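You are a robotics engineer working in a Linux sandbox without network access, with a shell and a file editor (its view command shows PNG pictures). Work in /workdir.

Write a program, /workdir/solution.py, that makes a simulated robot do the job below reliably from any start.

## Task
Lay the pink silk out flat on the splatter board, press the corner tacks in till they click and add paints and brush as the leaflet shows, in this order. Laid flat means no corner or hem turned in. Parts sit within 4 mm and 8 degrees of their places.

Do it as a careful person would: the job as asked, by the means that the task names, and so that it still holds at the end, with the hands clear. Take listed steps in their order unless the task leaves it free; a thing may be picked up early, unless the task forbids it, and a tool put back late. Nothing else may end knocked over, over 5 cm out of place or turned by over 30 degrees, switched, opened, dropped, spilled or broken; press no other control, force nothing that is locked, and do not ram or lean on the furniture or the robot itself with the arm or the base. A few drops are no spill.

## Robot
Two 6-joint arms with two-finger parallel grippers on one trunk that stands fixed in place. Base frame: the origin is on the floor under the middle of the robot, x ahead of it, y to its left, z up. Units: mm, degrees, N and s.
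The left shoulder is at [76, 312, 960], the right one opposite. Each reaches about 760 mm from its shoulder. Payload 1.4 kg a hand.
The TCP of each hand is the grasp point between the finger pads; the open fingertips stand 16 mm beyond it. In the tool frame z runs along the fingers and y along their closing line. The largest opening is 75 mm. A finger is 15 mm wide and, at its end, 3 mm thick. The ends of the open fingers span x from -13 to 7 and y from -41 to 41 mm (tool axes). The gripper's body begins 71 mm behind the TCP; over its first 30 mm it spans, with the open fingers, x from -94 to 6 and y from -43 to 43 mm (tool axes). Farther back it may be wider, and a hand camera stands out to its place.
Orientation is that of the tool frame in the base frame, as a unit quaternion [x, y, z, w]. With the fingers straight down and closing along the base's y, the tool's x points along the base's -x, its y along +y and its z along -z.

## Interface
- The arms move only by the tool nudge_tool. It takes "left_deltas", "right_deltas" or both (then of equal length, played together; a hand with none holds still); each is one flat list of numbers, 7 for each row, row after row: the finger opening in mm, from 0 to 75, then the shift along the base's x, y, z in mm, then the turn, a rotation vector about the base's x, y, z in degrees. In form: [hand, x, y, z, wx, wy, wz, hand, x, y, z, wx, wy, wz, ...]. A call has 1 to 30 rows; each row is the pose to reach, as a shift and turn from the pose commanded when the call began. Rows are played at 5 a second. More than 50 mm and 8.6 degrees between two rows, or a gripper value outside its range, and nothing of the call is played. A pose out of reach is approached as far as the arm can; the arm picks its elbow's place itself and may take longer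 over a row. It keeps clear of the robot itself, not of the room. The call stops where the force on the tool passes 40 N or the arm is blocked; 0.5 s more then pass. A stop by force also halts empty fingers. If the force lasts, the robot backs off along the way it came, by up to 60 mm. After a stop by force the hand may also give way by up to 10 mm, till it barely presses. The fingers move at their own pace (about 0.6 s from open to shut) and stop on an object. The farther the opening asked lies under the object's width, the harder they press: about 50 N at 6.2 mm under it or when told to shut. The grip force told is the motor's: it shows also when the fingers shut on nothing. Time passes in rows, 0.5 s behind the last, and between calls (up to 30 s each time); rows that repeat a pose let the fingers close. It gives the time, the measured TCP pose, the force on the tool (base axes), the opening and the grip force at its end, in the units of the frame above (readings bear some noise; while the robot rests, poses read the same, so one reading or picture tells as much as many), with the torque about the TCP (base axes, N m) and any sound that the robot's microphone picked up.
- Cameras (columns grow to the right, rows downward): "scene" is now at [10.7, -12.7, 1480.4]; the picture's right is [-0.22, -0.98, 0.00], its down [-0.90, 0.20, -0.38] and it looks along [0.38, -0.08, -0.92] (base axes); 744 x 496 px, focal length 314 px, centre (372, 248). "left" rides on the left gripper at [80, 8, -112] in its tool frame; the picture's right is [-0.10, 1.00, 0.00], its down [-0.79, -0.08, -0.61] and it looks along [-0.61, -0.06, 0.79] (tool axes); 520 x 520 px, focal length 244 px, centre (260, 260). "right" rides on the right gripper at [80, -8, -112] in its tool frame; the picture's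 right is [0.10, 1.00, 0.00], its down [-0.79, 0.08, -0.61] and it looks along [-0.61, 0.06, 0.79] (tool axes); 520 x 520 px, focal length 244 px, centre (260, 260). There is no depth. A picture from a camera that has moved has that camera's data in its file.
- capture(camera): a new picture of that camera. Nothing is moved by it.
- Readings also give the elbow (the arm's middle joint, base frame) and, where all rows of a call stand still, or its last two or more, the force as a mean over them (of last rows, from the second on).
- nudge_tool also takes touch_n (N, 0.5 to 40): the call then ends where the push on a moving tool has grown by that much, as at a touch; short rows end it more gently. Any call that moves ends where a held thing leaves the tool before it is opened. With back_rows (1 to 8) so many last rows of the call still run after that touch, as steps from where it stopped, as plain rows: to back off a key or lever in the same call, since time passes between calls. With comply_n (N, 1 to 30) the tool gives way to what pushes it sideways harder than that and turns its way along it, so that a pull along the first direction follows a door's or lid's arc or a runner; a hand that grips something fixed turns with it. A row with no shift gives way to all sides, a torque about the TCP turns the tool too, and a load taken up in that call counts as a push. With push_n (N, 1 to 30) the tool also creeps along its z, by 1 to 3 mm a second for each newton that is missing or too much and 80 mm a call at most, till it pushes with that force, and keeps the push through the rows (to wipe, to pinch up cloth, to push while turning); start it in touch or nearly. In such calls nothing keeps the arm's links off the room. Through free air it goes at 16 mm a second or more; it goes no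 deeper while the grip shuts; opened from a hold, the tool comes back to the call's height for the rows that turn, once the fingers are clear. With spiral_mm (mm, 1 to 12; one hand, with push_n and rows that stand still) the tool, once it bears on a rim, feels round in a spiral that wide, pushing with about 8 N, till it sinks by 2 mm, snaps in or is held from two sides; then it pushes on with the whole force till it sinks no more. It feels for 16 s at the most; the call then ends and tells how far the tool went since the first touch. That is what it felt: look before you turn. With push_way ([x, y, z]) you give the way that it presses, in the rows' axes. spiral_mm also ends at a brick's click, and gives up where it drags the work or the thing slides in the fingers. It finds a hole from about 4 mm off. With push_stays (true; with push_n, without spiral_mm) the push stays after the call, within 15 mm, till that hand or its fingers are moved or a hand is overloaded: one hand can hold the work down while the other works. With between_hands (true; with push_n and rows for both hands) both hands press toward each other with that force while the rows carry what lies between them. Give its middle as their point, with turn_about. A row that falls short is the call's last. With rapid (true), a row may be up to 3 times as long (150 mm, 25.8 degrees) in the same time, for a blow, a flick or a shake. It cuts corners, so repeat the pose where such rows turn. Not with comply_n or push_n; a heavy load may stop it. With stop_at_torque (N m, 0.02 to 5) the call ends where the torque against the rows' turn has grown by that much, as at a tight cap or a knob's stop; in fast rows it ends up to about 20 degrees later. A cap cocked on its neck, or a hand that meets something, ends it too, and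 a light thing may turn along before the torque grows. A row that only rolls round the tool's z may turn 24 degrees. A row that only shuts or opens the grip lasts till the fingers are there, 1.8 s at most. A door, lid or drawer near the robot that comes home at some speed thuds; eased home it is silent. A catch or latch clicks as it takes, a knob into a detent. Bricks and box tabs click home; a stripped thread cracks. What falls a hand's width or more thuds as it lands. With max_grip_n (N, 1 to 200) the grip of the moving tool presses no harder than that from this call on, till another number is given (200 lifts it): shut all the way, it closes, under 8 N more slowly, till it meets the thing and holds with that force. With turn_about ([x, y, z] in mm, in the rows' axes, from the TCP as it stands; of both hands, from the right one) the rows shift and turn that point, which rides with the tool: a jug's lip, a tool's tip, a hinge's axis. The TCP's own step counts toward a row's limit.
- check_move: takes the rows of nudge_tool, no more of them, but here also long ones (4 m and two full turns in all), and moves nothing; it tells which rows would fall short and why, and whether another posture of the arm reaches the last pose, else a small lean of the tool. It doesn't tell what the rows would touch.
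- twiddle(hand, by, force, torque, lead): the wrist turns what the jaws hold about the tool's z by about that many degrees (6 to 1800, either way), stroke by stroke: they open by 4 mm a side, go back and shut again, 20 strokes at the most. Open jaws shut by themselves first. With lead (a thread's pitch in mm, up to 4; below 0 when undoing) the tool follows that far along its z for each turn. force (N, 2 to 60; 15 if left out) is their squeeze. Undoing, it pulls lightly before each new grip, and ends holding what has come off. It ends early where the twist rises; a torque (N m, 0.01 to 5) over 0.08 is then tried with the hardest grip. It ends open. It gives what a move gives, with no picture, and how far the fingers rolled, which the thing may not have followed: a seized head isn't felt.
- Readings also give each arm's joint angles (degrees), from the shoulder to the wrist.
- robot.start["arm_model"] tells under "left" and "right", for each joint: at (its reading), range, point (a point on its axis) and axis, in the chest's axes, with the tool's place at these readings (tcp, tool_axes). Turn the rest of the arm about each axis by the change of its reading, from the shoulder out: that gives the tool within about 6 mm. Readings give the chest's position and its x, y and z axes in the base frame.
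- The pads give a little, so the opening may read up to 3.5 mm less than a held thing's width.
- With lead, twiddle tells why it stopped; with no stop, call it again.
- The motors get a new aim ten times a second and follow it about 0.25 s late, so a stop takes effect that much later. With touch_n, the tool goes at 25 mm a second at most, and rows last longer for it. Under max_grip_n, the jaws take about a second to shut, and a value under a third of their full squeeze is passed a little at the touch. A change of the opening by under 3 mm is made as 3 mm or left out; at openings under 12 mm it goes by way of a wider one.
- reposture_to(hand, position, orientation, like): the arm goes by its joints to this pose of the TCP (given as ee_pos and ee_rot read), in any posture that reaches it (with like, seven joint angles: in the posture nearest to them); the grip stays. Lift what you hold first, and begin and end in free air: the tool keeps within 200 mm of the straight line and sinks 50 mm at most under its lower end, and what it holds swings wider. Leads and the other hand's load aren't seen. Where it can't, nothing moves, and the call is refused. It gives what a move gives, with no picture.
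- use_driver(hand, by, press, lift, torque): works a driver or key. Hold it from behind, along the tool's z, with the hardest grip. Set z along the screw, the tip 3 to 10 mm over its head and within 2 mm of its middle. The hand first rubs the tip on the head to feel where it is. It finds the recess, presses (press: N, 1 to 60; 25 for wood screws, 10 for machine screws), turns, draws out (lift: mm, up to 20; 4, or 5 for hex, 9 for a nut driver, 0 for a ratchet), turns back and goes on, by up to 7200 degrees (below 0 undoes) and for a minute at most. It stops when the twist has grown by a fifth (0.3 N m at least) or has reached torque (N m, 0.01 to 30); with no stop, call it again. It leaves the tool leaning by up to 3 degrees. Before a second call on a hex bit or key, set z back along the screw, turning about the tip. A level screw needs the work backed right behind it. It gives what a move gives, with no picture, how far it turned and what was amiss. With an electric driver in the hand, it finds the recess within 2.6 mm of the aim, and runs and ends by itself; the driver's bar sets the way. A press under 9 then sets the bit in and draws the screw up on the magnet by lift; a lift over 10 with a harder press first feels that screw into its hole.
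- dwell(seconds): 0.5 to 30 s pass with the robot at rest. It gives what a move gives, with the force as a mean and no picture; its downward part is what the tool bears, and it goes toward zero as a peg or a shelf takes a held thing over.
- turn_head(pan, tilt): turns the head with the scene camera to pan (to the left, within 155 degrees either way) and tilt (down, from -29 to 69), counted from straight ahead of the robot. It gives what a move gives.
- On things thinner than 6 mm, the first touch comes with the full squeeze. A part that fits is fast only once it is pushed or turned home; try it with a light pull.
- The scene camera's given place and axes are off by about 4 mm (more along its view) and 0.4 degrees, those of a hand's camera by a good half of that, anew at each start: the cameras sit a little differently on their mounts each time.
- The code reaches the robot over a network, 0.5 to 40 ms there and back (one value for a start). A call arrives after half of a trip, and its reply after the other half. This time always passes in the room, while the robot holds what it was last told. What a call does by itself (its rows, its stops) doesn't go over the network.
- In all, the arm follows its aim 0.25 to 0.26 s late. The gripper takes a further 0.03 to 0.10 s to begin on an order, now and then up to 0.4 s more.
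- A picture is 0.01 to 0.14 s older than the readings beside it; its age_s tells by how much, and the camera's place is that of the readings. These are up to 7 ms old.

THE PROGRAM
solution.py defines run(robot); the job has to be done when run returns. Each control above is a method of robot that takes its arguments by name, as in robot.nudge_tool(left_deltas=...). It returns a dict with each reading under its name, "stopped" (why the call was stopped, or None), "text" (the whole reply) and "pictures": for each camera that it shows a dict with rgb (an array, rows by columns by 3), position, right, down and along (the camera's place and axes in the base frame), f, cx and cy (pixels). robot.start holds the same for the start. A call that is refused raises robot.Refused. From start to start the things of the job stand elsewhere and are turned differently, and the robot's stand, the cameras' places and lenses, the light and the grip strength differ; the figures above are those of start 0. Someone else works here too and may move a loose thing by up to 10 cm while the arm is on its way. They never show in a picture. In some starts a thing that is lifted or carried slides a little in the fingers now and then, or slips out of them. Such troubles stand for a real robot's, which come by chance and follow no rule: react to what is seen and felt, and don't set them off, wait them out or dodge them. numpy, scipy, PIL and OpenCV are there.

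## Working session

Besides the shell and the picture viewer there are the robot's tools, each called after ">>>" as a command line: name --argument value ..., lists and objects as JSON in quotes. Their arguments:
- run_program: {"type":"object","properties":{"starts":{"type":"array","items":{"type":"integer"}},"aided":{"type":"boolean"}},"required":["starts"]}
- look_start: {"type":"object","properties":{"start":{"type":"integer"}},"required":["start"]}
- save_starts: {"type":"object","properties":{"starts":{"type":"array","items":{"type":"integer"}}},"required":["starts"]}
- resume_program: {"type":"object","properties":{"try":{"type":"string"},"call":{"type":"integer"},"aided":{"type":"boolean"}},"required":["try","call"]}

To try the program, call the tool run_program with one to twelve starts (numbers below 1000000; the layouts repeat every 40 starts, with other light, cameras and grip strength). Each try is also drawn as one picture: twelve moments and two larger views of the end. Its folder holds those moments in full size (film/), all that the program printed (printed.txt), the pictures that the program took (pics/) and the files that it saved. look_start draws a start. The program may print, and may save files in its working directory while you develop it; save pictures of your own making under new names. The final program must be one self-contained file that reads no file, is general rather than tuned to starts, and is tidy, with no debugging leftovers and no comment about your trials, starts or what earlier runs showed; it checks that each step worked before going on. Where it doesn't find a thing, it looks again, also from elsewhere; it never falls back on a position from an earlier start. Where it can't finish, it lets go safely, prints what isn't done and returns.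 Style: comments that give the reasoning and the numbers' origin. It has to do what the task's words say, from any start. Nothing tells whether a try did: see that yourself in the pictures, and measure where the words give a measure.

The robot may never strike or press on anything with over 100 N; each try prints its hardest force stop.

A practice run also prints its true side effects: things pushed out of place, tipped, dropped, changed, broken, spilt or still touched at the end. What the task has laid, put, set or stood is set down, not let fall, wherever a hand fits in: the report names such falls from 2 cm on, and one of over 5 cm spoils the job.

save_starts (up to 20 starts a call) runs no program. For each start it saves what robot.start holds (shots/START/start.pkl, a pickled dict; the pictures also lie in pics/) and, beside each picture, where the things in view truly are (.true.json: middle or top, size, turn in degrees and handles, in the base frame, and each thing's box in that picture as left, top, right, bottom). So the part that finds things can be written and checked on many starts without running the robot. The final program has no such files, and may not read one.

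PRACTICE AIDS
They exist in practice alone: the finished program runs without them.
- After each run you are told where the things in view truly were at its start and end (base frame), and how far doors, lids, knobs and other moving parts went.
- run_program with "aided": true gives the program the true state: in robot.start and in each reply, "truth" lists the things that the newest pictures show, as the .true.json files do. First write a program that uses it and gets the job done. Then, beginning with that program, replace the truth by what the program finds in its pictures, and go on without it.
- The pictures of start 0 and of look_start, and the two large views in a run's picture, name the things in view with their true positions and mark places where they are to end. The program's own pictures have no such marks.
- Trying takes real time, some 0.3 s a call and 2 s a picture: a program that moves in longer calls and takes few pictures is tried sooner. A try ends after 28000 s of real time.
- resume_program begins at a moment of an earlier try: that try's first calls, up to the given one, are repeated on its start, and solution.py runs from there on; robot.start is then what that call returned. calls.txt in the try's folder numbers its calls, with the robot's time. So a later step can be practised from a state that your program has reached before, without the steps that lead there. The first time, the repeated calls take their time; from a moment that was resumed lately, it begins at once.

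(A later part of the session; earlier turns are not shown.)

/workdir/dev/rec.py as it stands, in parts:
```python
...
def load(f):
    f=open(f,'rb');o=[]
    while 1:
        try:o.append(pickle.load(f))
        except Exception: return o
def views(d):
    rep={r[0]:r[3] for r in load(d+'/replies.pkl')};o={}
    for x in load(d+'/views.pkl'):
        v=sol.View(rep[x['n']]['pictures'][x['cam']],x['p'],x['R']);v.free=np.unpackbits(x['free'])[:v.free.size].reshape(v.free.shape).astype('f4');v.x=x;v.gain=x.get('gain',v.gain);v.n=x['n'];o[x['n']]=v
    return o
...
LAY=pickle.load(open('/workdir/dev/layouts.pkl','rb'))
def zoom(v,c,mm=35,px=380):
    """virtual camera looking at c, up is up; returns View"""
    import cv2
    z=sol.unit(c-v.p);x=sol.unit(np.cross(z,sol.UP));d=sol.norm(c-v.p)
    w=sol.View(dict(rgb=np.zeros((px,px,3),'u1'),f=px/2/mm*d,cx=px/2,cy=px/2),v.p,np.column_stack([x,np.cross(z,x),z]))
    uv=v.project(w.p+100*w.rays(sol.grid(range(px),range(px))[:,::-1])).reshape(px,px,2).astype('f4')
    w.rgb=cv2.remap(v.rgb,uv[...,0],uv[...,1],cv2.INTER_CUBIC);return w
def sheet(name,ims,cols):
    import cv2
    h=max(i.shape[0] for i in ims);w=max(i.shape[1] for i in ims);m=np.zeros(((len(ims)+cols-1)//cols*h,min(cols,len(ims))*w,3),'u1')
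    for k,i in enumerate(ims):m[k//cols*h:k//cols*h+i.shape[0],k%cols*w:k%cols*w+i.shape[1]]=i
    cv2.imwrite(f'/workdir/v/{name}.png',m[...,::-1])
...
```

```bash
cd /workdir; cat dev/src/10_geometry.py; sed -n 1,150p dev/src/20_board.py
```

```text
"""Set up the splatter board: silk, tacks, paints and brush, in that order.

All places are in the board's frame: origin in the middle of the drawn square,
x away from the robot, y toward the wooden strip, z up. Units: mm, degrees, N.
"""
from contextlib import suppress

import cv2
import numpy as np
from scipy.spatial.transform import Rotation

UP = np.array([0.0, 0.0, 1.0])
HANDS = ("left", "right")


class Trouble(Exception):
    """A step did not work out; whoever catches it tries again or gives up."""


# ---------------------------------------------------------------- geometry

def vec(*values):
    return np.array(values, float)


def norm(v):
    return np.linalg.norm(v, axis=-1)


def unit(v):
    return v / (norm(v)[..., None] + 1e-12)


def sin(degrees):
    return np.sin(np.radians(degrees))


def cos(degrees):
    return np.cos(np.radians(degrees))


def atan2(y, x):
    return np.degrees(np.arctan2(y, x))


def bearing(v):
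    return atan2(v[..., 1], v[..., 0])


def angle_between(a, b):
    return np.degrees(np.arccos(np.clip((unit(a) * unit(b)).sum(-1), -1, 1)))


def heading(degrees):
    """Level unit vectors with these bearings."""
    return np.stack([cos(degrees), sin(degrees), 0.0 * np.asarray(degrees)], -1)


def rot(axis, degrees):
    """Rotation matrices about "x", "y" or "z", for any array of angles."""
    k = "xyz".index(axis)
    i, j = (k + 1) % 3, (k + 2) % 3
    R = np.zeros(np.shape(degrees) + (3, 3))
    R[..., k, k] = 1
    R[..., i, i] = R[..., j, j] = cos(degrees)
    R[..., j, i] = sin(degrees)
    R[..., i, j] = -R[..., j, i]
    return R


def turn(rotvec):
    return Rotation.from_rotvec(rotvec, degrees=True).as_matrix()


def rotvec(R):
    return Rotation.from_matrix(R).as_rotvec(degrees=True)


def inverse(R):
    return np.swapaxes(R, -1, -2)


def apply(R, v):
    return (R @ np.asarray(v, float)[..., None])[..., 0]


def frame_about(axis):
    """Some rotation matrix whose z is this axis."""
    x = unit(np.cross(np.eye(3)[np.argmin(abs(axis))], axis))
    return np.column_stack([x, np.cross(axis, x), axis])


def grid(*ranges):
    """All combinations of the values, one in each row."""
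    return np.stack(np.meshgrid(*ranges, indexing="ij"), -1).reshape(-1, len(ranges)).astype(float)


def tool(yaw=0.0, lean=0.0, roll=0.0):
    """Fingers down, leaning toward the bearing `yaw` and rolled about themselves."""
    return rot("z", yaw) @ rot("y", -np.asarray(lean)) @ rot("z", roll) @ FINGERS_DOWN


def ramp(x, low, high):
    """0 at `low`, 1 at `high`, whichever is the greater."""
    return np.clip((x - low) / (high - low), 0, 1)


def wrap(degrees):
    return (degrees + 180) % 360 - 180


class Solid:
    """A box with these half sizes or, if `turned`, a cylinder about its z."""

    def __init__(self, centre, half, axes=np.eye(3), turned=False):
        self.centre, self.half, self.axes, self.turned = vec(*centre), vec(*half), axes, turned

    def distance(self, points):
        local = abs((points - self.centre) @ self.axes)
        if self.turned:
            local[..., 0], local[..., 1] = norm(local[..., :2]), 0
        out = local - self.half
        return norm(np.maximum(out, 0)) + np.minimum(out.max(-1), 0)

    def corners(self):
        local = grid((-1, 1), (-1, 1), (-1, 1))
        if self.turned:
            local = np.vstack([heading(np.arange(0, 360, 30)) + end * UP for end in (-1, 1)])
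        return self.centre + (local * self.half) @ self.axes.T


# -------------------------------------------------------------- kinematics
# Link sizes are those of robot.start["arm_model"]. Both arms are alike when
# the joints are counted as: swing, shoulder, elbow, wrist pitch, wrist yaw, roll.

FINGERS_DOWN = np.diag([-1.0, 1.0, -1.0])
ARM_BASE = {"left": vec(60, 300, 960), "right": vec(60, -300, 960)}
SHOULDER_OUT, UPPER_ARM, FOREARM, WRIST_LINK = 20.0, 264.0, 252.24, 74.0
FOREARM_KINK = 13.76
WRIST_TO_TCP = vec(44, 0, 166.3)
# The elbow's low end is not its stop: nearly stretched, the arm cannot be steered.
JOINT_LOW = vec(-120, -60, 24, -88, -88, -118)
JOINT_HIGH = vec(120, 118, 165, 88, 88, 118)


def link_angles(q):
    """Forward lean from the upright of upper arm, forearm and wrist link."""
    return q[..., 1], q[..., 1] + q[..., 2] - FOREARM_KINK, q[..., 1] + q[..., 2] + q[..., 3]


def forward(q):
    """TCP pose, from the arm's base, for joint angles (..., 6)."""
    a, b, c = link_angles(q)
    out = SHOULDER_OUT + UPPER_ARM * sin(a) + FOREARM * sin(b) + WRIST_LINK * sin(c)
    up = UPPER_ARM * cos(a) + FOREARM * cos(b) + WRIST_LINK * cos(c)
    wrist = np.stack([out * cos(q[..., 0]), out * sin(q[..., 0]), up], -1)
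    R = rot("z", q[..., 0]) @ rot("y", c - 180) @ rot("x", q[..., 4]) @ rot("z", q[..., 5]) @ FINGERS_DOWN
    return wrist + R @ WRIST_TO_TCP, R


def backward(p, R):
    """Joint angles for TCP poses, elbow up. Out of reach, the elbow is under its limit."""
    wrist = p - R @ WRIST_TO_TCP
    swing = bearing(wrist)
    M = rot("z", -swing) @ R @ FINGERS_DOWN
    pitch = atan2(M[..., 0, 2], M[..., 2, 2]) + 180
    yaw = np.degrees(np.arcsin(np.clip(-M[..., 1, 2], -1, 1)))
    out = norm(wrist[..., :2]) - SHOULDER_OUT - WRIST_LINK * sin(pitch)
    up = wrist[..., 2] - WRIST_LINK * cos(pitch)
    spread = (out ** 2 + up ** 2 - UPPER_ARM ** 2 - FOREARM ** 2) / (2 * UPPER_ARM * FOREARM)
    bend = np.degrees(np.arccos(np.clip(spread, -1, 1)))
    shoulder = atan2(out, up) - atan2(FOREARM * sin(bend), UPPER_ARM + FOREARM * cos(bend))
    elbow = bend + FOREARM_KINK
    return np.stack([swing, shoulder, elbow, pitch - shoulder - elbow, yaw, atan2(M[..., 1, 0], M[..., 1, 1])], -1)


def levers(q):
    """The torque (N m) that each joint needs for one newton at the TCP along x, y and z."""
    p = forward(q + np.vstack([np.zeros(6), np.eye(6) * 0.01]))[0]
    return (p[1:] - p[0]) / np.radians(0.01) / 1000


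def joint_room(q):
    """Degrees left to the nearest joint limit."""
    return np.minimum(q - JOINT_LOW, JOINT_HIGH - q).min(-1)


def gravity_load(q):
    """Rough share of the arm's weight that bends each joint: its lever, scaled to about 1."""
    a, b, c = link_angles(q)
    hand = (WRIST_LINK + 60 * cos(q[..., 4])) * sin(c)
    fore = FOREARM * sin(b) + hand / 2
    return np.stack([0 * a, (1.3 * UPPER_ARM * sin(a) + fore) / 500, fore / 250, hand / 100, sin(q[..., 4]), 0 * a], -1)


# --------------------------------------------------------------- the board
# Its measures come from close pictures of it; they are good to about 0.3 mm.

TABLE = -20.0
BOARD_HALF, STRIP_END, OUTLINE = 154.8, 240.0, 125.0
HOLES = {(i, j): vec(131.0 * i, 95.0 * j, 0) for i in (-1, 1) for j in (-1, 1)}
HOLE_MARK, RING = 5.3, 25.8
# The leaflet puts each pot into the ring of its colour.
WELLS = {colour: vec(-119.0 + 58.0 * k, 198.0, 0) for k, colour in enumerate(("yellow", "black", "blue", "red"))}
HOLDER, HOLDER_HALF = vec(119.0, 198.0, 30.0), 15.0
PAINT = {"table": (150, 175, 160), "board": (188, 200, 212), "wood": (214, 183, 134), "yellow": (235, 205, 50),
         "black": (60, 60, 62), "blue": (70, 110, 215), "red": (215, 60, 60)}
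# Tests for each material, on red and blue less green (as shares of the brightness), the brightness (160 on the
# table) and how near the pixel is to burning out. Each ramp lies midway between the material and its like.
LOOKS = {
    "teal": lambda r, b, light, burnt: (ramp(r, -0.24, -0.5), ramp(b, 0.25, 0.1)),
    "yellow": lambda r, b, light, burnt: (ramp(b + r, -0.25, -0.55), ramp(r, -0.15, -0.03)),
    "black": lambda r, b, light, burnt: (ramp(light + 50 * ramp(r + b, -0.13, -0.22), 110, 75),
                                         ramp(abs(r - b), 0.25, 0.14)),
    "blue": lambda r, b, light, burnt: (ramp(b, 0.15, 0.45),),
    "red": lambda r, b, light, burnt: (ramp(r + b, 0.3, 0.8), ramp(r, 0.1, 0.3)),
    "white": lambda r, b, light, burnt: (ramp(light, 100, 140), ramp(r, -0.1, -0.05), ramp(r - b, 0.25, 0.15)),
    "wood": lambda r, b, light, burnt: (ramp(r, 0.03, 0.15), ramp(b, -0.14, -0.24), ramp(b + r, -0.5, -0.3)),
    "table": lambda r, b, light, burnt: (ramp(r + b, -0.1, -0.17), ramp(r + b, -0.48, -0.38)),
    # In its sheen, or where it burns out, pink fades to white, and only the board's blue tinge tells the two apart.
    "silk": lambda r, b, light, burnt: (ramp(r - b / 2 + 0.09 * np.maximum(burnt, ramp(light, 195, 230)), 0, 0.09),
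                                        ramp(b, -0.16, -0.09), ramp(r, 0.7, 0.5), ramp(light, 60, 90)),
}


def sample(image, uv):
    """Bilinear samples at pixel places (..., n, 2); zero outside the picture."""
    flat = uv.reshape(-1, uv.shape[-2], 2).astype(np.float32)
    values = cv2.remap(image, flat[..., 0], flat[..., 1], cv2.INTER_LINEAR)
    return values.reshape(uv.shape[:-1] + image.shape[2:])


def blur(image, sigma):
    return cv2.GaussianBlur(image.astype(np.float32), (0, 0), sigma)


def grow(mask, pixels):
    disc = cv2.getStructuringElement(cv2.MORPH_ELLIPSE, (2 * pixels + 1,) * 2)
    return cv2.dilate(mask.astype(np.uint8), disc) > 0


def shrink(mask, pixels):
    return ~grow(~mask, pixels)


def blobs(mask, least):
    """The mask's connected pieces of at least so many pixels, largest first."""
    count, labels, stats, _ = cv2.connectedComponentsWithStats(mask.astype(np.uint8))
    order = sorted(range(1, count), key=lambda k: -stats[k, 4])
    return [labels == k for k in order if stats[k, 4] >= least]


def pixels_of(mask):
    return np.argwhere(mask)[:, ::-1].astype(float)


class View:
    """A picture with its camera's pose; `free` marks the pixels that no hand covers."""

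    def __init__(self, picture, position=None, axes=None):
        self.rgb = np.asarray(picture["rgb"])
        self.smooth = blur(self.rgb, 0.7)
        self.f = picture["f"]
        self.centre = vec(picture["cx"], picture["cy"]) - 0.5
        if position is None:
            position = vec(*picture["position"])
            axes = turn(rotvec(np.column_stack([picture[k] for k in ("right", "down", "along")])))
        self.p, self.R = position, axes
        self.free = np.ones(self.rgb.shape[:2], np.float32)
        self.gain, self.maps = np.ones(3), {}

    def project(self, points, R=None):
        local = (points - self.p) @ (self.R if R is None else R)
        return local[..., :2] / np.maximum(local[..., 2:], 1.0) * self.f + self.centre

    def rays(self, uv):
        flat = (uv - self.centre) / self.f
        return unit(np.concatenate([flat, np.ones_like(flat[..., :1])], -1) @ self.R.T)

    def on_level(self, uv, z):
        """Where the pixels' rays meet the level z; rays that rise end far away."""
        d = self.rays(uv)
        return self.p + d * (z - self.p[2]) / np.minimum(d[..., 2:], -1e-3)

    def sees(self, points):
        return sample(self.free, self.project(np.atleast_2d(points))) > 0.99

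    def shift(self, change):
        self.p, self.R = self.p + change[:3], turn(change[3:]) @ self.R

    def outline_of(self, points):
        """Mask of the convex body that these points span."""
        mask = np.zeros(self.free.shape, np.uint8)
        ahead = points[(points - self.p) @ self.R[:, 2] > 5]
        if len(ahead) > 2:
            uv = np.clip(self.project(ahead), -2e4, 2e4)
            cv2.fillConvexPoly(mask, cv2.convexHull(np.round(uv).astype(np.int32)), 1)
        return mask > 0

    def hide(self, points, margin):
        self.free[grow(self.outline_of(points), margin)] = 0

    def balance(self, usual):
        """Find exposure and colour cast from the table and the board's rim, if enough of them shows."""
        points = grid(np.arange(-195, 170, 12), np.arange(-200, 480, 12), [0])
        points = points[abs(points).max(1) > OUTLINE + 8]
        points[:, 2] = ground(points)
        points = points[self.sees(points)]
        self.gain = usual
        if len(points) > 30:
            ratio = (sample(self.smooth, self.project(points)) + 1) / board_colours(points)
            self.gain = np.median(ratio / ratio[:, 1:2], 0) * np.percentile(ratio[:, 1], 60)

    def likeness(self, material):
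        """For each pixel, from 0 to 1, how much it looks like this material."""
        if material not in self.maps:
            colour = self.smooth / np.float32(self.gain)
            light = colour.mean(2)
            # The added 10 keeps the grain of dark pixels from passing for colour.
            r, g, b = np.moveaxis(colour / (light[..., None] + 10), 2, 0)
            burnt = ramp(self.smooth[..., 0], 235, 253)
            self.maps[material] = np.minimum.reduce(LOOKS[material](r - g, b - g, light, burnt)).astype(np.float32)
        return self.maps[material]


def ground(points):
    """Height of the board or the table under these places."""
    x, y = points[..., 0], points[..., 1]
    return np.where((abs(x) < BOARD_HALF) & (y > -BOARD_HALF) & (y < STRIP_END), 0.0, TABLE)


def board_edges():
    """Rows of: point, direction across the edge, RGB weights of the step there, 1 for a thin dark line."""
    rows, grey = [], (0.58, 0.58, 0.58)
    # Board to table loses mostly blue, board to wood gains red as well, wood to table loses red.
    off_board, onto_wood, off_wood = (-0.45, 0, -0.9), (0.4, 0, -0.9), (-1, 0, 0)

    def line(a, b, across, weights, thin=0):
        for p in np.linspace(a, b, int(norm(vec(*a) - b) / 7.5))[1:-1]:
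            rows.append([*p, 0, *across, 0, *weights, thin])

    def circle(centre, radius, weights, count):
        for d in heading(np.arange(count) * 360 / count):
            rows.append([*(centre + radius * d), *d, *weights, 0])
```

```bash
cd /workdir/dev; cat > /tmp/cm.py <<'E'
import sys; sys.path.insert(0,'/workdir/dev')
import rec,sol,numpy as np,collections,re
for k in (22,5,33):
    R=rec.load(f'/workdir/runs/026_start{k}/replies.pkl')
    c=collections.Counter()
    ex={}
    for n,name,kw,r in R:
        if name=='check_move':
            key=re.sub(r'[0-9.]+','N',r['text'])[:200]
            c[key]+=1; ex[key]=(n,r['text'])
    print(k)
    for key,v in c.most_common(): print(' ',v,ex[key])
E
python3 /tmp/cm.py; ls /workdir/dev
```

```text
22
  43 (497, "right hand would fall short: row 5, 6 (row 5: the arm can't take that pose from this posture; short by 198.0 mm and 245.0 degrees; no clear posture reaches the last pose from here; it does with the tool turned by [1.0, 22.0, 20.0] degrees about the base axes)")
  2 (419, "right hand would fall short: row 5 (row 5: the arm can't take that pose from this posture; short by 232.0 mm and 275.0 degrees; another posture of the arm reaches the last pose)")
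  1 (461, "right hand would fall short: row 5, 6 (row 5: the arm can't take that pose from this posture; short by 208.0 mm and 250.0 degrees; no clear posture reaches the last pose from here)")
5
  41 (531, 'right hand would fall short: row 5, 6 (row 5: joint 6 at its end (1 is at the shoulder); short by 89.0 mm and 135.0 degrees; another posture of the arm reaches the last pose)')
  32 (537, 'right hand would fall short: row 4, 5, 6 (row 4: joint 6 at its end (1 is at the shoulder); short by 82.0 mm and 130.0 degrees; another posture of the arm reaches the last pose)')
  32 (539, 'right hand would fall short: row 5, 6 (row 5: joint 6 at its end (1 is at the shoulder); short by 97.0 mm and 152.0 degrees; no clear posture reaches the last pose from here; it does with the tool turned by [-11.0, 9.0, 4.0] degrees about the base axes)')
  6 (241, 'every row is in reach')
  3 (465, 'right hand would fall short: row 4, 5, 6 (row 4: joint 6 at its end (1 is at the shoulder); short by 82.0 mm and 128.0 degrees; no clear posture reaches the last pose from here; it does with the tool turned by [-9.0, -12.0, 3.0] degrees about the base axes)')
33
  141 (1173, "left hand would fall short: row 5, 6 (row 5: the arm would meet the robot's body; short by 26.0 mm and 9.0 degrees; no clear posture reaches the last pose from here; it does with the tool turned by [-14.0, 27.0, 1.0] degrees about the base axes)")
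  55 (1156, "left hand would fall short: row 6 (row 6: the arm would meet the robot's body; short by 29.0 mm and 0.0 degrees; no clear posture reaches the last pose from here; it does with the tool turned by [-7.0, 13.0, 0.0] degrees about the base axes)")
  43 (1176, "left hand would fall short: row 5, 6 (row 5: the arm would meet the robot's body; short by 28.0 mm and 12.0 degrees; no clear posture reaches the last pose from here; it does with the tool turned by [4.0, 30.0, 1.0] degrees about the base axes)")
  36 (1148, "left hand would fall short: row 6 (row 6: the arm would meet the robot's body; short by 48.0 mm and 0.0 degrees; no clear posture reaches the last pose from here; it does with the tool turned by [7.0, 13.0, 1.0] degrees about the base axes)")
  22 (1177, "left hand would fall short: row 4, 5, 6 (row 4: the arm would meet the robot's body; short by 9.0 mm and 11.0 degrees; no clear posture reaches the last pose from here; it does with the tool turned by [-1.0, 30.0, 0.0] degrees about the base axes)")
  9 (625, "right hand would fall short: row 6 (row 6: the arm would meet the robot's body; short by 49.0 mm and 0.0 degrees; no clear posture reaches the last pose from here; it does with the tool turned by [9.0, 9.0, 7.0] degrees about the base axes)")
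  6 (666, 'every row is in reach')
  3 (623, "right hand would fall short: row 5, 6 (row 5: the arm can't take that pose from this posture; short by 180.0 mm and 220.0 degrees; no clear posture reaches the last pose from here; it does with the tool turned by [11.0, 10.0, 0.0] degrees about the base axes)")
  2 (988, "left hand would fall short: row 4, 5, 6 (row 4: the arm would meet the robot's body; short by 8.0 mm and 12.0 degrees; no clear posture reaches the last pose from here; it does with the tool turned by [2.0, 30.0, 0.0] degrees about the base axes)")
  2 (594, "right hand would fall short: row 5, 6 (row 5: the arm would meet the robot's body; short by 11.0 mm and 1.0 degrees; no clear posture reaches the last pose from here; it does with the tool turned by [22.0, 16.0, 13.0] degrees about the base axes)")
  2 (626, "right hand would fall short: row 5, 6 (row 5: the arm would meet the robot's body; short by 7.0 mm and 1.0 degrees; no clear posture reaches the last pose from here; it does with the tool turned by [-1.0, 10.0, 11.0] degrees about the base axes)")
  1 (588, "right hand would fall short: row 6 (row 6: the arm would meet the robot's body; short by 41.0 mm and 0.0 degrees; no clear posture reaches the last pose from here; it does with the tool turned by [26.0, 15.0, -1.0] degrees about the base axes)")
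  1 (1052, "left hand would fall short: row 4, 5, 6 (row 4: the arm would meet the robot's body; short by 9.0 mm and 12.0 degrees; no clear posture reaches the last pose from here)")
__pycache__
ba.py
build.sh
cal.pkl
cal2.pkl
cols.py
ed.py
exp_carry.py
exp_lay.py
exp_lay2.py
final.sh
fit.py
fric.py
held.py
k.py
kin0.py
layouts.pkl
mont.py
o
old_35.py
old_60_spread.py
old_views.pkl
old_views.py
pic.py
rec.py
rect.py
scene_poses.pkl
sk.py
sol.py
src
stub_full.py
stub_nosilk.py
survey.py
t1.py
t2.py
t_find.py
t_fit.py
t_plan.py
t_silk.py
t_stiff.py
tips.py
trk.py
```

```bash
cd /workdir; python3 dev/pic.py a 026_start22 3 1 266 424 429
```

```text
(no output)
```

View /workdir/v/a.png

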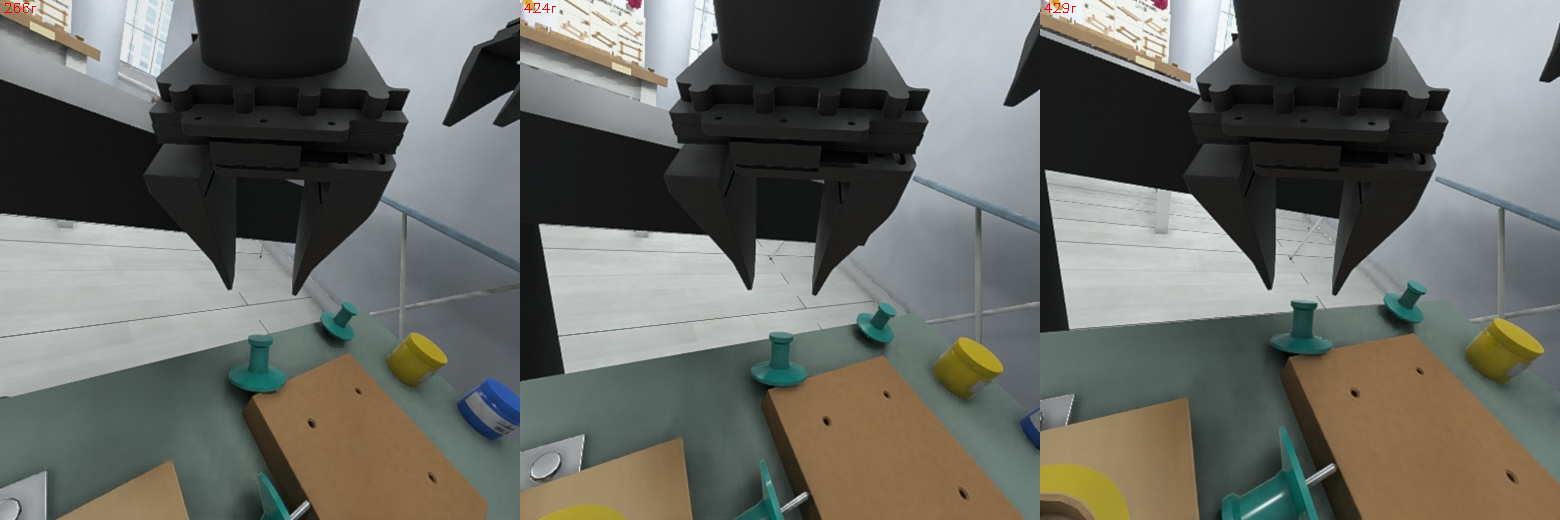

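```bash
cd /workdir/dev; cat > /tmp/g.py <<'E'
import sys; sys.path.insert(0,'/workdir/dev')
import rec,sol,numpy as np
np.set_printoptions(precision=2)
V=rec.views('/workdir/runs/026_start22')
for n,v in V.items():
    if v.x['cam']=='right' and (n>240 or n<40): print(n,v.gain)
E
python3 /tmp/g.py; cd ..; for k in 33 8 17 30; do dev/o "026_start$k" 200 4000 | awk '/found/{f=1} f' | grep -v 'found <.*pot\|found <brush\|held\|down\|seated' | head -52; done
```

```text
20 [0.91 0.89 0.92]
22 [0.85 0.83 0.86]
24 [0.94 0.93 0.96]
26 [0.93 0.91 0.93]
28 [0.81 0.79 0.81]
30 [1.11 1.1  1.13]
34 [1.09 1.07 1.12]
266 [0.85 0.62 0.5 ]
276 [0.97 0.96 0.99]
278 [0.86 0.85 0.88]
280 [0.95 0.93 0.97]
306 [0.88 0.87 0.9 ]
308 [0.89 0.89 0.92]
310 [1.01 1.   1.04]
335 [0.91 0.9  0.93]
337 [0.89 0.88 0.91]
339 [0.86 0.86 0.88]
365 [0.91 0.9  0.93]
367 [0.9  0.9  0.93]
369 [1.04 1.02 1.06]
395 [0.98 0.97 1.  ]
397 [0.89 0.89 0.92]
399 [0.99 0.98 1.02]
424 [0.75 0.63 0.57]
429 [0.85 0.63 0.51]
439 [0.91 0.9  0.93]
441 [0.87 0.86 0.89]
443 [0.75 0.75 0.77]
469 [1.04 1.02 1.06]
471 [0.83 0.83 0.86]
473 [0.94 0.92 0.96]
[433 643s] found <tack [-63.2 253.8 -3.2] tilt 39@90 q0.94 err [-0.2 -0.2 -0.2] t40>
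[433 643s] found <tack [89.8 253.3 -2.6] tilt 39@91 q0.94 err [-0.2 0.3 0.4] t40>
[433 643s] found <tack [-167. 447.8 -1.3] tilt 1@-95 q0.89 err [-0. -0.2 -0.3] t0>
[433 643s] found <tack [-190.6 369. -1. ] tilt 1@-104 q0.74 err [0.4 0. 0. ] t0>
[437 655s] examined 2 <tack [89.6 253.3 -2.7] tilt 40@91 q0.94 err [-0.4 0.3 0.3] t40> [-0.1 -0. -0.1]
[437 655s] plan 5.49 left 50.0 [131. -95. 9.] [0. 0. 1.]
[444 662s] before pick <tack [89.5 253.2 -2.5] tilt 39@91 q0.91 err [-0.5 0.2 0.5] t40> [-0.1 0. 0.1]
[449 664s] before pick <tack [89.4 253.1 -2.3] tilt 38@91 q0.88 err [-0.6 0.1 0.7] t40> [-0. 0. 0.1]
[455 670s] gripped 15.4 [0.1 -0.2 -2.5] <tack [89.4 253.1 -2.3] tilt 38@91 q0.94 err [-0.6 -0.9 0.7] t41>
 [479] None heard: snap
[479 696s] pressed 12 [-5.8 4.9 16.9] True <tack [129.9 -95.6 2.2] tilt 3@-48 q0.00 err [-2.1 0.4 -5.8] t3>
[490 714s] examined 2 <tack [-63.7 253.7 -3. ] tilt 39@92 q0.91 err [-0.7 -0.3 -0. ] t40> [-0.4 -0.1 0.1]
[490 714s] plan 5.83 left 25.0 [-131. -95. 9.] [0. 0. 1.]
[497 722s] before pick <tack [-63.5 253.7 -2.9] tilt 39@90 q0.96 err [-0.5 -0.3 0.1] t40> [-0.2 0. 0.1]
[502 725s] before pick <tack [-63.5 253.6 -2.7] tilt 39@90 q0.93 err [-0.5 -0.4 0.3] t40> [-0. -0.2 0.2]
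[507 729s] gripped 15.7 [-0.9 0.2 -0.8] <tack [-63.5 253.6 -2.7] tilt 39@90 q0.94 err [1.5 -0.4 0.3] t42>
 [530] None heard: snap
[530 756s] pressed 12 [-1.1 1.4 15.8] True <tack [-132.8 -93.6 5.1] tilt 2@-61 q0.00 err [-1.8 1.4 -2.9] t2>
[541 776s] examined 2 <tack [-167.7 448. -0.4] tilt 2@19 q0.91 err [-0.7 0. 0.6] t0> [-0.7 0.2 0.9]
[541 776s] plan 4.94 left 25.0 [131. 95. 9.] [0. 0. 1.]
[561 776s] TROUBLE the left hand has no room to handle the tack
[580 808s] found <tack [-190.8 368.9 -0.4] tilt 0@-126 q0.96 err [0.2 -0.1 0.6] t0>
[580 808s] found <tack [-167.2 447.8 -0.4] tilt 0@159 q0.87 err [-0.2 -0.2 0.6] t0>
[584 822s] examined 2 <tack [-190.8 368.7 -0.1] tilt 4@-48 q0.81 err [0.2 -0.3 0.9] t0> [-0. -0.1 0.3]
[584 822s] plan 5.49 right 40.0 [131. 95. 9.] [0. 0. 1.]
[594 826s] TROUBLE the right hand has no room to handle the tack
[613 856s] found <tack [-190.8 369. -0.5] tilt 1@151 q0.92 err [0.2 -0. 0.5] t0>
[613 856s] found <tack [-167.4 447.8 -1. ] tilt 3@162 q0.74 err [-0.4 -0.2 0. ] t0>
[617 867s] examined 2 <tack [-190.9 368.9 0.4] tilt 2@-21 q0.77 err [0.1 -0.1 1.4] t0> [-0. -0.1 0.9]
[617 867s] plan 5.38 right 45.0 [131. 95. 9.] [0. 0. 1.]
[626 871s] TROUBLE the right hand has no room to handle the tack
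[645 898s] found <tack [-167. 447.7 -0.7] tilt 3@-16 q0.92 err [-0. -0.3 0.3] t0>
[645 898s] found <tack [-190.6 369.1 -1.4] tilt 4@98 q0.89 err [0.4 0.1 -0.4] t0>
[649 910s] examined 2 <tack [-167.6 448.1 -0.3] tilt 5@10 q0.87 err [-0.6 0.1 0.7] t0> [-0.6 0.4 0.4]
[649 910s] plan 4.5 left 25.0 [131. 95. 9.] [0. 0. 1.]
[653 914s] before pick <tack [-167.8 448.2 -0.5] tilt 1@-31 q0.90 err [-0.8 0.2 0.5] t0> [1.2 0.5 -0.2]
[658 918s] before pick <tack [-167.1 449.2 -0.6] tilt 1@-86 q0.92 err [-0.1 1.2 0.4] t0> [0.9 1.1 -0.1]
[663 922s] gripped 15.7 [0.2 -0.4 0. ] <tack [-167.1 449.2 -0.6] tilt 1@-86 q0.92 err [0.9 1.2 -0.6] t0>
 [690] None heard: snap
[690 952s] pressed 15 [-4.5 2.2 15.1] True <tack [130.5 95.1 3.7] tilt 3@-32 q0.00 err [-0.5 0.1 -4.3] t3>
[701 969s] examined 2 <tack [-190.9 368.9 0.4] tilt 1@-24 q0.79 err [0.1 -0.1 1.4] t0> [-0.3 -0.2 1.8]
[701 969s] plan 4.69 left 0.0 [-131. 95. 9.] [0. 0. 1.]
[736 969s] TROUBLE the left hand has no room to handle the tack
[760 1006s] found <tack [-191. 369.4 -1.2] tilt 1@-98 q0.95 err [0. 0.4 -0.2] t0>
[764 1019s] examined 2 <tack [-190.7 368.8 0.5] tilt 0@8 q0.79 err [0.3 -0.2 1.5] t0> [0.3 -0.6 1.7]
[764 1019s] plan 4.78 left 0.0 [-131. 95. 9.] [0. 0. 1.]
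[799 1019s] TROUBLE the left hand has no room to handle the tack
[823 1056s] found <tack [-190.8 368.8 -0.6] tilt 2@161 q0.89 err [0.2 -0.2 0.4] t0>
[827 1066s] examined 2 <tack [-190.8 368.8 0.2] tilt 1@-47 q0.76 err [0.2 -0.2 1.2] t0> [-0. -0.1 0.8]
[827 1066s] plan 4.75 left 0.0 [-131. 95. 9.] [0. 0. 1.]
[862 1066s] TROUBLE the left hand has no room to handle the tack
[886 1101s] found <tack [-190.7 368.9 -1.2] tilt 2@109 q0.88 err [0.3 -0.1 -0.2] t0>
[161 260s] found <tack [-46. 253.1 -2.7] tilt 40@90 q1.00 err [0. 0.1 0.3] t41>
[161 260s] found <tack [83.4 517.1 -1.8] tilt 1@129 q0.98 err [1.4 0.1 -0.8] t0>
[161 260s] found <tack [7.5 396.1 0.5] tilt 1@-142 q0.97 err [-0.5 -0.9 1.5] t0>
[161 260s] found <tack [-171.9 405. -4.7] tilt 35@174 q0.92 err [1.1 -0. -0.7] t36>
[165 272s] examined 2 <tack [82.7 516.6 -1.6] tilt 1@68 q0.91 err [0.7 -0.4 -0.6] t0> [-0.7 -0.5 0.2]
[165 272s] plan 3.39 left 40.0 [131. -95. 9.] [0. 0. 1.]
[168 275s] before pick <tack [84.2 516.7 -0.7] tilt 1@165 q0.92 err [2.2 -0.3 0.3] t0> [2. 0.3 0.8]
[171 277s] before pick <tack [84.4 516.7 0.5] tilt 2@-170 q0.93 err [2.4 -0.3 1.5] t0> [0.6 0.3 1.2]
[176 281s] gripped 15.6 [-1. 0.2 -0.8] <tack [84.4 516.7 0.5] tilt 2@-170 q0.98 err [2.4 -0.3 0.5] t1>
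 [199] None heard: snap
[199 306s] pressed 15 [-2.5 2.5 17. ] True <tack [128.1 -93.3 -0.7] tilt 1@-22 q0.00 err [-2.9 1.7 -8.7] t0>
[210 326s] examined 2 <tack [7.9 396.6 0.2] tilt 1@177 q1.00 err [-0.1 -0.4 1.2] t0> [0.4 0.5 -0.3]
[210 326s] plan 2.61 left 10.0 [-131. -95. 9.] [0. 0. 1.]
[213 330s] before pick <tack [7.5 396.5 0.2] tilt 2@-178 q0.94 err [-0.5 -0.5 1.2] t0> [-0.2 -0.1 -0. ]
[217 332s] before pick <tack [7.9 396. 0.1] tilt 1@-178 q0.99 err [-0.1 -1. 1.1] t0> [0.3 -0.5 -0. ]
[220 335s] gripped 15.4 [0.6 -0.3 -0. ] <tack [7.9 396. 0.1] tilt 1@-178 q0.97 err [0.9 0. 0.1] t1>
 [243] None heard: snap
[243 360s] pressed 15 [0.5 -2.4 14.5] True <tack [-131.6 -94. 5.3] tilt 0@-57 q0.00 err [-0.6 1. -2.7] t1>
[254 379s] examined 2 <tack [-46.4 253. -2.3] tilt 39@91 q0.95 err [-0.4 -0. 0.7] t41> [-0.4 -0.1 0.3]
[254 379s] plan 4.7 left 15.0 [131. 95. 9.] [0. 0. 1.]
[257 384s] before pick <tack [-46.3 253.4 -2.4] tilt 41@91 q0.73 err [-0.3 0.4 0.6] t41> [0. -0.2 0.4]
[260 385s] before pick <tack [-46.1 252.8 -2.5] tilt 41@91 q0.84 err [-0.1 -0.2 0.5] t41> [0.2 -0.6 -0.2]
[262 387s] gripped 15.4 [-0.2 0.4 -0.1] <tack [-46.1 252.8 -2.5] tilt 41@91 q1.00 err [-0.1 -0.2 0.5] t41>
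 [285] None heard: snap
[285 412s] pressed 15 [-0.3 0.1 15.1] True <tack [128.5 94.6 2.9] tilt 1@-26 q0.00 err [-2.5 -0.4 -5.1] t1>
[296 429s] examined 2 <tack [-173.2 404.9 -4.8] tilt 35@174 q0.99 err [-0.2 -0.1 -0.8] t36> [-1.3 -0. -0.1]
[296 429s] plan inf left -35.0 [-131. 95. 9.] [0. 0. 1.]
[296 429s] TROUBLE no hand can take the tack to its place
[315 461s] found <tack [-172.1 404.8 -4.1] tilt 35@174 q0.94 err [0.9 -0.2 -0.1] t36>
[319 473s] examined 2 <tack [-173. 405.2 -4. ] tilt 35@174 q0.97 err [-0. 0.2 -0. ] t36> [-0.9 0.4 0.1]
[319 473s] plan inf left -35.0 [-131. 95. 9.] [0. 0. 1.]
[319 473s] TROUBLE no hand can take the tack to its place
[338 505s] found <tack [-172.5 404.9 -3.8] tilt 34@172 q0.99 err [0.5 -0.1 0.2] t36>
[342 516s] examined 2 <tack [-173.2 405.1 -4. ] tilt 35@174 q0.98 err [-0.2 0.1 -0. ] t36> [-0.8 0.2 -0.2]
[342 516s] plan inf left -35.0 [-131. 95. 9.] [0. 0. 1.]
[342 516s] TROUBLE no hand can take the tack to its place
[361 546s] found <tack [-172.1 404.8 -5.1] tilt 35@174 q0.89 err [0.9 -0.2 -1.1] t36>
[365 556s] examined 2 <tack [-173. 405.1 -3.4] tilt 35@174 q0.97 err [-0. 0.1 0.6] t36> [-0.9 0.2 1.7]
[365 556s] plan inf left -35.0 [-131. 95. 9.] [0. 0. 1.]
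[365 556s] TROUBLE no hand can take the tack to its place
[384 588s] found <tack [-172. 405.1 -4.3] tilt 35@174 q0.94 err [1. 0.1 -0.3] t36>
[388 600s] examined 2 <tack [-173. 405.2 -2.9] tilt 35@173 q0.99 err [-0. 0.2 1.1] t36> [-1. 0.1 1.4]
[388 600s] plan inf left -35.0 [-131. 95. 9.] [0. 0. 1.]
[388 600s] TROUBLE no hand can take the tack to its place
[407 631s] found <tack [-172.5 405. -4.1] tilt 34@172 q0.95 err [0.5 -0. -0.1] t36>
[411 642s] examined 2 <tack [-172.9 405.1 -3.4] tilt 35@173 q0.96 err [0.1 0.1 0.6] t36> [-0.5 0.2 0.7]
[411 642s] plan inf left -35.0 [-131. 95. 9.] [0. 0. 1.]
[411 642s] TROUBLE no hand can take the tack to its place
[430 672s] found <tack [-172.2 404.8 -5.2] tilt 35@175 q0.90 err [0.8 -0.2 -1.2] t36>
[434 682s] examined 2 <tack [-173. 405.1 -3.5] tilt 35@173 q1.00 err [0. 0.1 0.5] t36> [-0.8 0.3 1.7]
[434 682s] plan inf left -35.0 [-131. 95. 9.] [0. 0. 1.]
[434 682s] TROUBLE no hand can take the tack to its place
[90 150s] found <tack [-86.2 475.9 0.1] tilt 1@-139 q0.97 err [0.8 -1.1 1.1] t0>
[90 150s] found <tack [-188.7 225.2 0.1] tilt 1@142 q0.95 err [0.3 0.2 1.1] t0>
[90 150s] found <tack [-155.3 454.9 0.8] tilt 1@-104 q0.86 err [0.7 -1.1 1.8] t0>
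[90 150s] found <tack [-118.5 261. 0.8] tilt 1@27 q0.76 err [0.5 -0. 1.8] t0>
[94 162s] examined 2 <tack [-86.3 476.2 -0.3] tilt 1@176 q0.93 err [0.7 -0.8 0.7] t0> [-0.2 0.3 -0.4]
[94 162s] plan 4.87 left 40.0 [131. -95. 9.] [0. 0. 1.]
[97 168s] before pick <tack [-86.2 476.3 0.3] tilt 1@157 q0.92 err [0.8 -0.7 1.3] t0> [0.3 0. 0.5]
[99 169s] before pick <tack [-85.2 476.4 0.7] tilt 2@169 q0.93 err [1.8 -0.6 1.7] t0> [1. 0.1 0.4]
[101 171s] gripped 15.6 [0.1 -0.3 0.5] <tack [-85.2 476.4 0.7] tilt 2@169 q0.97 err [0.8 -0.6 0.7] t0>
 [121] None heard: snap
[121 194s] pressed 15 [-3.2 1.3 17.1] True <tack [129. -93.7 0.8] tilt 1@-0 q0.00 err [-2. 1.3 -7.2] t1>
[132 215s] examined 2 <tack [-156. 455.8 -0.5] tilt 4@-179 q0.79 err [0. -0.2 0.5] t0> [-0.7 0.9 -1.4]
[132 215s] plan 3.87 left 10.0 [-131. -95. 9.] [0. 0. 1.]
[135 221s] before pick <tack [-156. 455.8 -0.5] tilt 4@-179 q0.00 err [-67. -3.2 22.5] t0> [0. 0. 0.]
[135 221s] TROUBLE the tack is no longer where it was
[160 260s] found <tack [-188.8 224.8 -0.4] tilt 0@-76 q0.97 err [0.2 -0.2 0.6] t0>
[160 260s] found <tack [-118.9 260.6 0.1] tilt 2@-70 q0.78 err [0.1 -0.4 1.1] t0>
[164 274s] examined 2 <tack [-188.6 224.9 0.2] tilt 1@164 q0.83 err [0.4 -0.1 1.2] t0> [0.1 0.1 0.6]
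[164 274s] plan 5.58 left -15.0 [-131. -95. 9.] [0. 0. 1.]
[167 278s] before pick <tack [-188.9 225.1 0.3] tilt 1@141 q0.84 err [0.1 0.1 1.3] t0> [-0.2 0.1 0.1]
[172 281s] before pick <tack [-188.9 225.1 0.4] tilt 1@128 q0.83 err [0.1 0.1 1.4] t0> [-0.1 -0. 0.1]
[175 284s] gripped 15.4 [0.8 0.2 0.6] <tack [-188.9 225.1 0.4] tilt 1@128 q0.97 err [0.1 0.1 0.4] t1>
 [199] None heard: snap
[199 310s] pressed 18 [-0.5 0.4 16.3] True <tack [-130.7 -93.4 3.9] tilt 0@-108 q0.00 err [0.3 1.6 -4.1] t1>
[210 330s] examined 2 <tack [-118.6 260.8 -0.6] tilt 1@13 q0.84 err [0.4 -0.2 0.4] t0> [0.3 0.2 -0.7]
[210 330s] plan 4.21 right 40.0 [131. 95. 9.] [0. 0. 1.]
[216 343s] before pick <tack [-118.8 262.2 -1.1] tilt 2@-85 q0.71 err [0.2 1.2 -0.1] t0> [0.2 2. -0.5]
[221 346s] before pick <tack [-118.7 265.3 -1.6] tilt 2@87 q0.54 err [0.3 4.3 -0.6] t0> [0.1 1.9 -0.5]
[227 351s] gripped 15.6 [0.5 -1.1 0.9] <tack [-118.7 265.3 -1.6] tilt 2@87 q0.78 err [0.3 4.3 -1.6] t0>
[246 370s] stir 5.25 3.48 <tack [130. 94.2 17.7] tilt 0@-163 q0.00 err [0. -0.8 -0.3] t0>
 [252] None heard: snap
[252 379s] pressed 15 [-0.8 -1.8 18.1] True <tack [128.1 94.1 3.4] tilt 0@31 q0.00 err [-2.9 -0.9 -4.6] t0>
[258 383s] TROUBLE no loose tack is to be seen
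[283 426s] TROUBLE no loose tack is to be seen
[302 461s] TROUBLE no loose tack is to be seen
[322 497s] TROUBLE no loose tack is to be seen
[341 533s] TROUBLE no loose tack is to be seen
[360 567s] TROUBLE no loose tack is to be seen
[380 604s] TROUBLE no loose tack is to be seen
[399 638s] TROUBLE no loose tack is to be seen
Stopped, as no loose tack is to be seen. Not done: tack, red pot, blue pot, black pot, yellow pot, brush.
[223 321s] found <tack [158.5 328.6 -1. ] tilt 1@161 q0.98 err [0.5 -0.4 0. ] t0>
[223 321s] found <tack [8. 290.2 0.2] tilt 1@-59 q0.91 err [-0. 0.2 1.2] t0>
[223 321s] found <tack [-90.1 260. -3.7] tilt 35@85 q0.83 err [-0.1 0. 0.3] t35>
[223 321s] found <tack [-192.8 324.7 -0.3] tilt 1@85 q0.84 err [0.2 -0.3 0.7] t0>
[227 334s] examined 2 <tack [8. 290.1 -0.4] tilt 1@-178 q0.89 err [-0. 0.1 0.6] t0> [0. -0.1 -0.5]
[227 334s] plan 2.4 right 30.0 [131. -95. 9.] [0. 0. 1.]
[233 348s] before pick <tack [8.2 290.9 -0.6] tilt 1@-133 q0.97 err [0.2 0.9 0.4] t0> [0.1 0.9 -0.2]
[238 351s] before pick <tack [8.6 291.2 -0.8] tilt 1@-120 q0.90 err [0.6 1.2 0.2] t0> [0.3 0.3 -0.2]
[244 356s] gripped 15.4 [-1.1 -1.7 -0.8] <tack [8.6 291.2 -0.8] tilt 1@-120 q0.91 err [0.6 1.2 -0.8] t1>
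 [267] None heard: snap
[267 381s] pressed 12 [-0.9 0.8 14.2] True <tack [129.1 -95.5 2.6] tilt 1@-2 q0.00 err [-1.9 -0.5 -5.4] t1>
[278 399s] examined 2 <tack [157.9 329.1 0.6] tilt 1@151 q0.93 err [-0.1 0.1 1.6] t0> [-0.6 0.5 1.6]
[278 399s] plan 3.17 left 45.0 [-131. -95. 9.] [0. 0. 1.]
[282 403s] before pick <tack [157.2 329. 0.4] tilt 2@154 q0.94 err [-0.8 0. 1.4] t0> [-0.4 -0.2 -0.2]
[287 406s] before pick <tack [157.4 329.3 0.8] tilt 1@158 q0.71 err [-0.6 0.3 1.8] t0> [0.1 0.4 0.4]
[290 409s] gripped 15.6 [0. 0.4 -0.7] <tack [157.4 329.3 0.8] tilt 1@158 q0.98 err [-0.6 0.3 0.8] t1>
 [313] None heard: snap
[313 432s] pressed 15 [-2. 1.5 16.4] True <tack [-134.8 -93.2 -0.2] tilt 1@-30 q0.00 err [-3.8 1.8 -8.2] t0>
[324 449s] examined 2 <tack [-193. 324.7 -0.2] tilt 1@-171 q0.89 err [-0. -0.3 0.8] t0> [-0.3 0. 0.1]
[324 449s] plan 4.17 right 25.0 [131. 95. 9.] [0. 0. 1.]
[331 463s] before pick <tack [-193.9 325.1 0.1] tilt 1@-103 q0.93 err [-0.9 0.1 1.1] t0> [-1.2 0.7 0.3]
[336 466s] before pick <tack [-192.9 325.6 0.6] tilt 1@-119 q0.88 err [0.1 0.6 1.6] t0> [1.1 0.5 0.6]
[339 469s] gripped 15.4 [0.4 0.6 -0.1] <tack [-192.9 325.6 0.6] tilt 1@-119 q0.84 err [-0.9 0.6 0.6] t2>
 [361] None heard: snap
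[361 493s] pressed 18 [-1.4 -0.6 17.3] True <tack [128.7 94.5 1.3] tilt 1@17 q0.00 err [-2.3 -0.5 -6.7] t0>
[372 511s] examined 2 <tack [-90.3 259.9 -3.9] tilt 35@86 q0.92 err [-0.3 -0.1 0.1] t35> [-0.2 -0.1 -0.2]
[372 511s] plan 4.22 left 10.0 [-131. 95. 9.] [0. 0. 1.]
[376 518s] before pick <tack [-90.1 261.1 -3.5] tilt 37@85 q0.64 err [-0.1 1.1 0.5] t35> [-0.2 0.6 0.8]
[381 521s] before pick <tack [-89.9 262.4 -3.3] tilt 36@85 q0.38 err [0.1 2.4 0.7] t35> [0.2 1.3 0.2]
[381 521s] TROUBLE the tack is no longer where it was
[405 560s] found <tack [-89.6 259.6 -5.2] tilt 34@86 q0.84 err [0.4 -0.4 -1.2] t35>
[410 574s] examined 2 <tack [-90.3 259.9 -3.7] tilt 35@86 q0.90 err [-0.3 -0.1 0.3] t35> [-0.7 0.3 1.4]
[410 574s] plan 7.62 left 10.0 [-131. 95. 9.] [0. 0. 1.]
[413 580s] before pick <tack [-90. 261.3 -3.4] tilt 37@84 q0.64 err [-0. 1.3 0.6] t35> [-0.1 0.8 0.7]
[415 581s] before pick <tack [-89.6 262.7 -3.3] tilt 38@85 q0.41 err [0.4 2.7 0.7] t35> [0.4 1.2 0.3]
[415 581s] TROUBLE the tack is no longer where it was
[439 618s] found <tack [-90.2 260.1 -3.6] tilt 35@85 q0.86 err [-0.2 0.1 0.4] t35>
[444 629s] examined 2 <tack [-90.2 259.8 -3.8] tilt 34@87 q0.90 err [-0.2 -0.2 0.2] t35> [0. -0.3 -0.3]
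[444 629s] plan 4.1 left 10.0 [-131. 95. 9.] [0. 0. 1.]
[447 635s] before pick <tack [-90. 261.4 -3.5] tilt 37@85 q0.65 err [-0. 1.4 0.5] t35> [-0.1 0.8 0.8]
[451 637s] before pick <tack [-89.7 263.6 -3.4] tilt 38@84 q0.41 err [0.3 3.6 0.6] t35> [0.1 1.8 0.5]
[451 637s] TROUBLE the tack is no longer where it was
[475 673s] found <tack [-90.1 259.4 -4.5] tilt 32@84 q0.78 err [-0.1 -0.6 -0.5] t35>
[479 683s] examined 2 <tack [-90.3 259.9 -3.7] tilt 35@86 q0.90 err [-0.3 -0.1 0.3] t35> [-0.2 0.5 0.7]
[479 683s] plan 4.13 left 10.0 [-131. 95. 9.] [0. 0. 1.]
[482 689s] before pick <tack [-90. 261.3 -3.4] tilt 37@85 q0.65 err [0. 1.3 0.6] t35> [0. 0.7 0.8]
[487 692s] before pick <tack [-89.6 263.9 -3.3] tilt 38@84 q0.41 err [0.4 3.9 0.7] t35> [0.2 2.3 0.3]
[487 692s] TROUBLE the tack is no longer where it was
[511 730s] found <tack [-89.4 259.7 -5.5] tilt 34@85 q0.85 err [0.6 -0.3 -1.5] t35>
[515 742s] examined 2 <tack [-90.3 260. -3.8] tilt 35@86 q0.88 err [-0.3 -0. 0.2] t35> [-0.9 0.3 1.7]
[515 742s] plan 7.07 left 10.0 [-131. 95. 9.] [0. 0. 1.]
[518 748s] before pick <tack [-89.9 261.2 -3.5] tilt 37@85 q0.64 err [0.1 1.2 0.5] t35> [0.1 0.7 0.7]
```

```bash
cd /workdir; cat > /tmp/g.py <<'E'
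import sys; sys.path.insert(0,'/workdir/dev')
import rec,sol,numpy as np
V=rec.views('/workdir/runs/026_start17');B=rec.LAY[17][0]
for n in (132,135,160,283):
    v=V[n];print(n,[(t['name'],(np.array(t['centre'])-B).tolist(),t['tilt'],t.get('size')) for t in v.x['truth'] if 'tack' in t['name'] or 'brush' in t['name']])
c=np.array([-89,459,-20.])
ims=[rec.zoom(V[n],c,90,380).rgb for n in V if 128<n<162 and V[n].x['cam']=='left']
rec.sheet('a',ims,4)
E
python3 /tmp/g.py
```

```text
132 [('white splatter brush', [64.0, 457.0, -6.0], 90, [12.0, 12.0, 162.0]), ('silk tack', [-189.0, 225.0, -1.0], 0, [38.0, 38.0, 39.0]), ('silk tack', [-156.0, 456.0, -1.0], 0, [38.0, 38.0, 39.0]), ('silk tack', [131.0, -95.0, 8.0], 0, [38.0, 38.0, 39.0]), ('silk tack', [-119.0, 261.0, -1.0], 0, [38.0, 38.0, 39.0]), ('tack block', [-110.0, 345.0, -11.0], 0, [110.0, 110.0, 18.0]), ('brush rest', [58.0, 457.0, -13.0], 0, [32.0, 100.0, 14.0])]
135 [('white splatter brush', [64.0, 457.0, -6.0], 90, [12.0, 12.0, 162.0]), ('silk tack', [-189.0, 225.0, -1.0], 0, [38.0, 38.0, 39.0]), ('silk tack', [-89.0, 459.0, -23.0], 0, [38.0, 38.0, 39.0]), ('silk tack', [131.0, -95.0, 8.0], 0, [38.0, 38.0, 39.0]), ('silk tack', [-119.0, 261.0, -1.0], 0, [38.0, 38.0, 39.0]), ('tack block', [-110.0, 345.0, -11.0], 0, [110.0, 110.0, 18.0]), ('brush rest', [58.0, 457.0, -13.0], 0, [32.0, 100.0, 14.0])]
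160 [('white splatter brush', [64.0, 457.0, -6.0], 90, [12.0, 12.0, 162.0]), ('silk tack', [-189.0, 225.0, -1.0], 0, [38.0, 38.0, 39.0]), ('silk tack', [-82.0, 463.0, -23.0], 0, [38.0, 38.0, 39.0]), ('silk tack', [131.0, -95.0, 8.0], 0, [38.0, 38.0, 39.0]), ('silk tack', [-119.0, 261.0, -1.0], 0, [38.0, 38.0, 39.0]), ('tack block', [-110.0, 345.0, -11.0], 0, [110.0, 110.0, 18.0]), ('brush rest', [58.0, 457.0, -13.0], 0, [32.0, 100.0, 14.0])]
283 [('white splatter brush', [64.0, 457.0, -6.0], 90, [12.0, 12.0, 162.0]), ('silk tack', [-131.0, -95.0, 8.0], 0, [38.0, 38.0, 39.0]), ('silk tack', [-49.0, 478.0, -23.0], 0, [38.0, 38.0, 39.0]), ('silk tack', [131.0, -95.0, 8.0], 0, [38.0, 38.0, 39.0]), ('silk tack', [131.0, 95.0, 8.0], 0, [38.0, 38.0, 39.0]), ('tack block', [-110.0, 345.0, -11.0], 0, [110.0, 110.0, 18.0]), ('brush rest', [58.0, 457.0, -13.0], 0, [32.0, 100.0, 14.0])]
```

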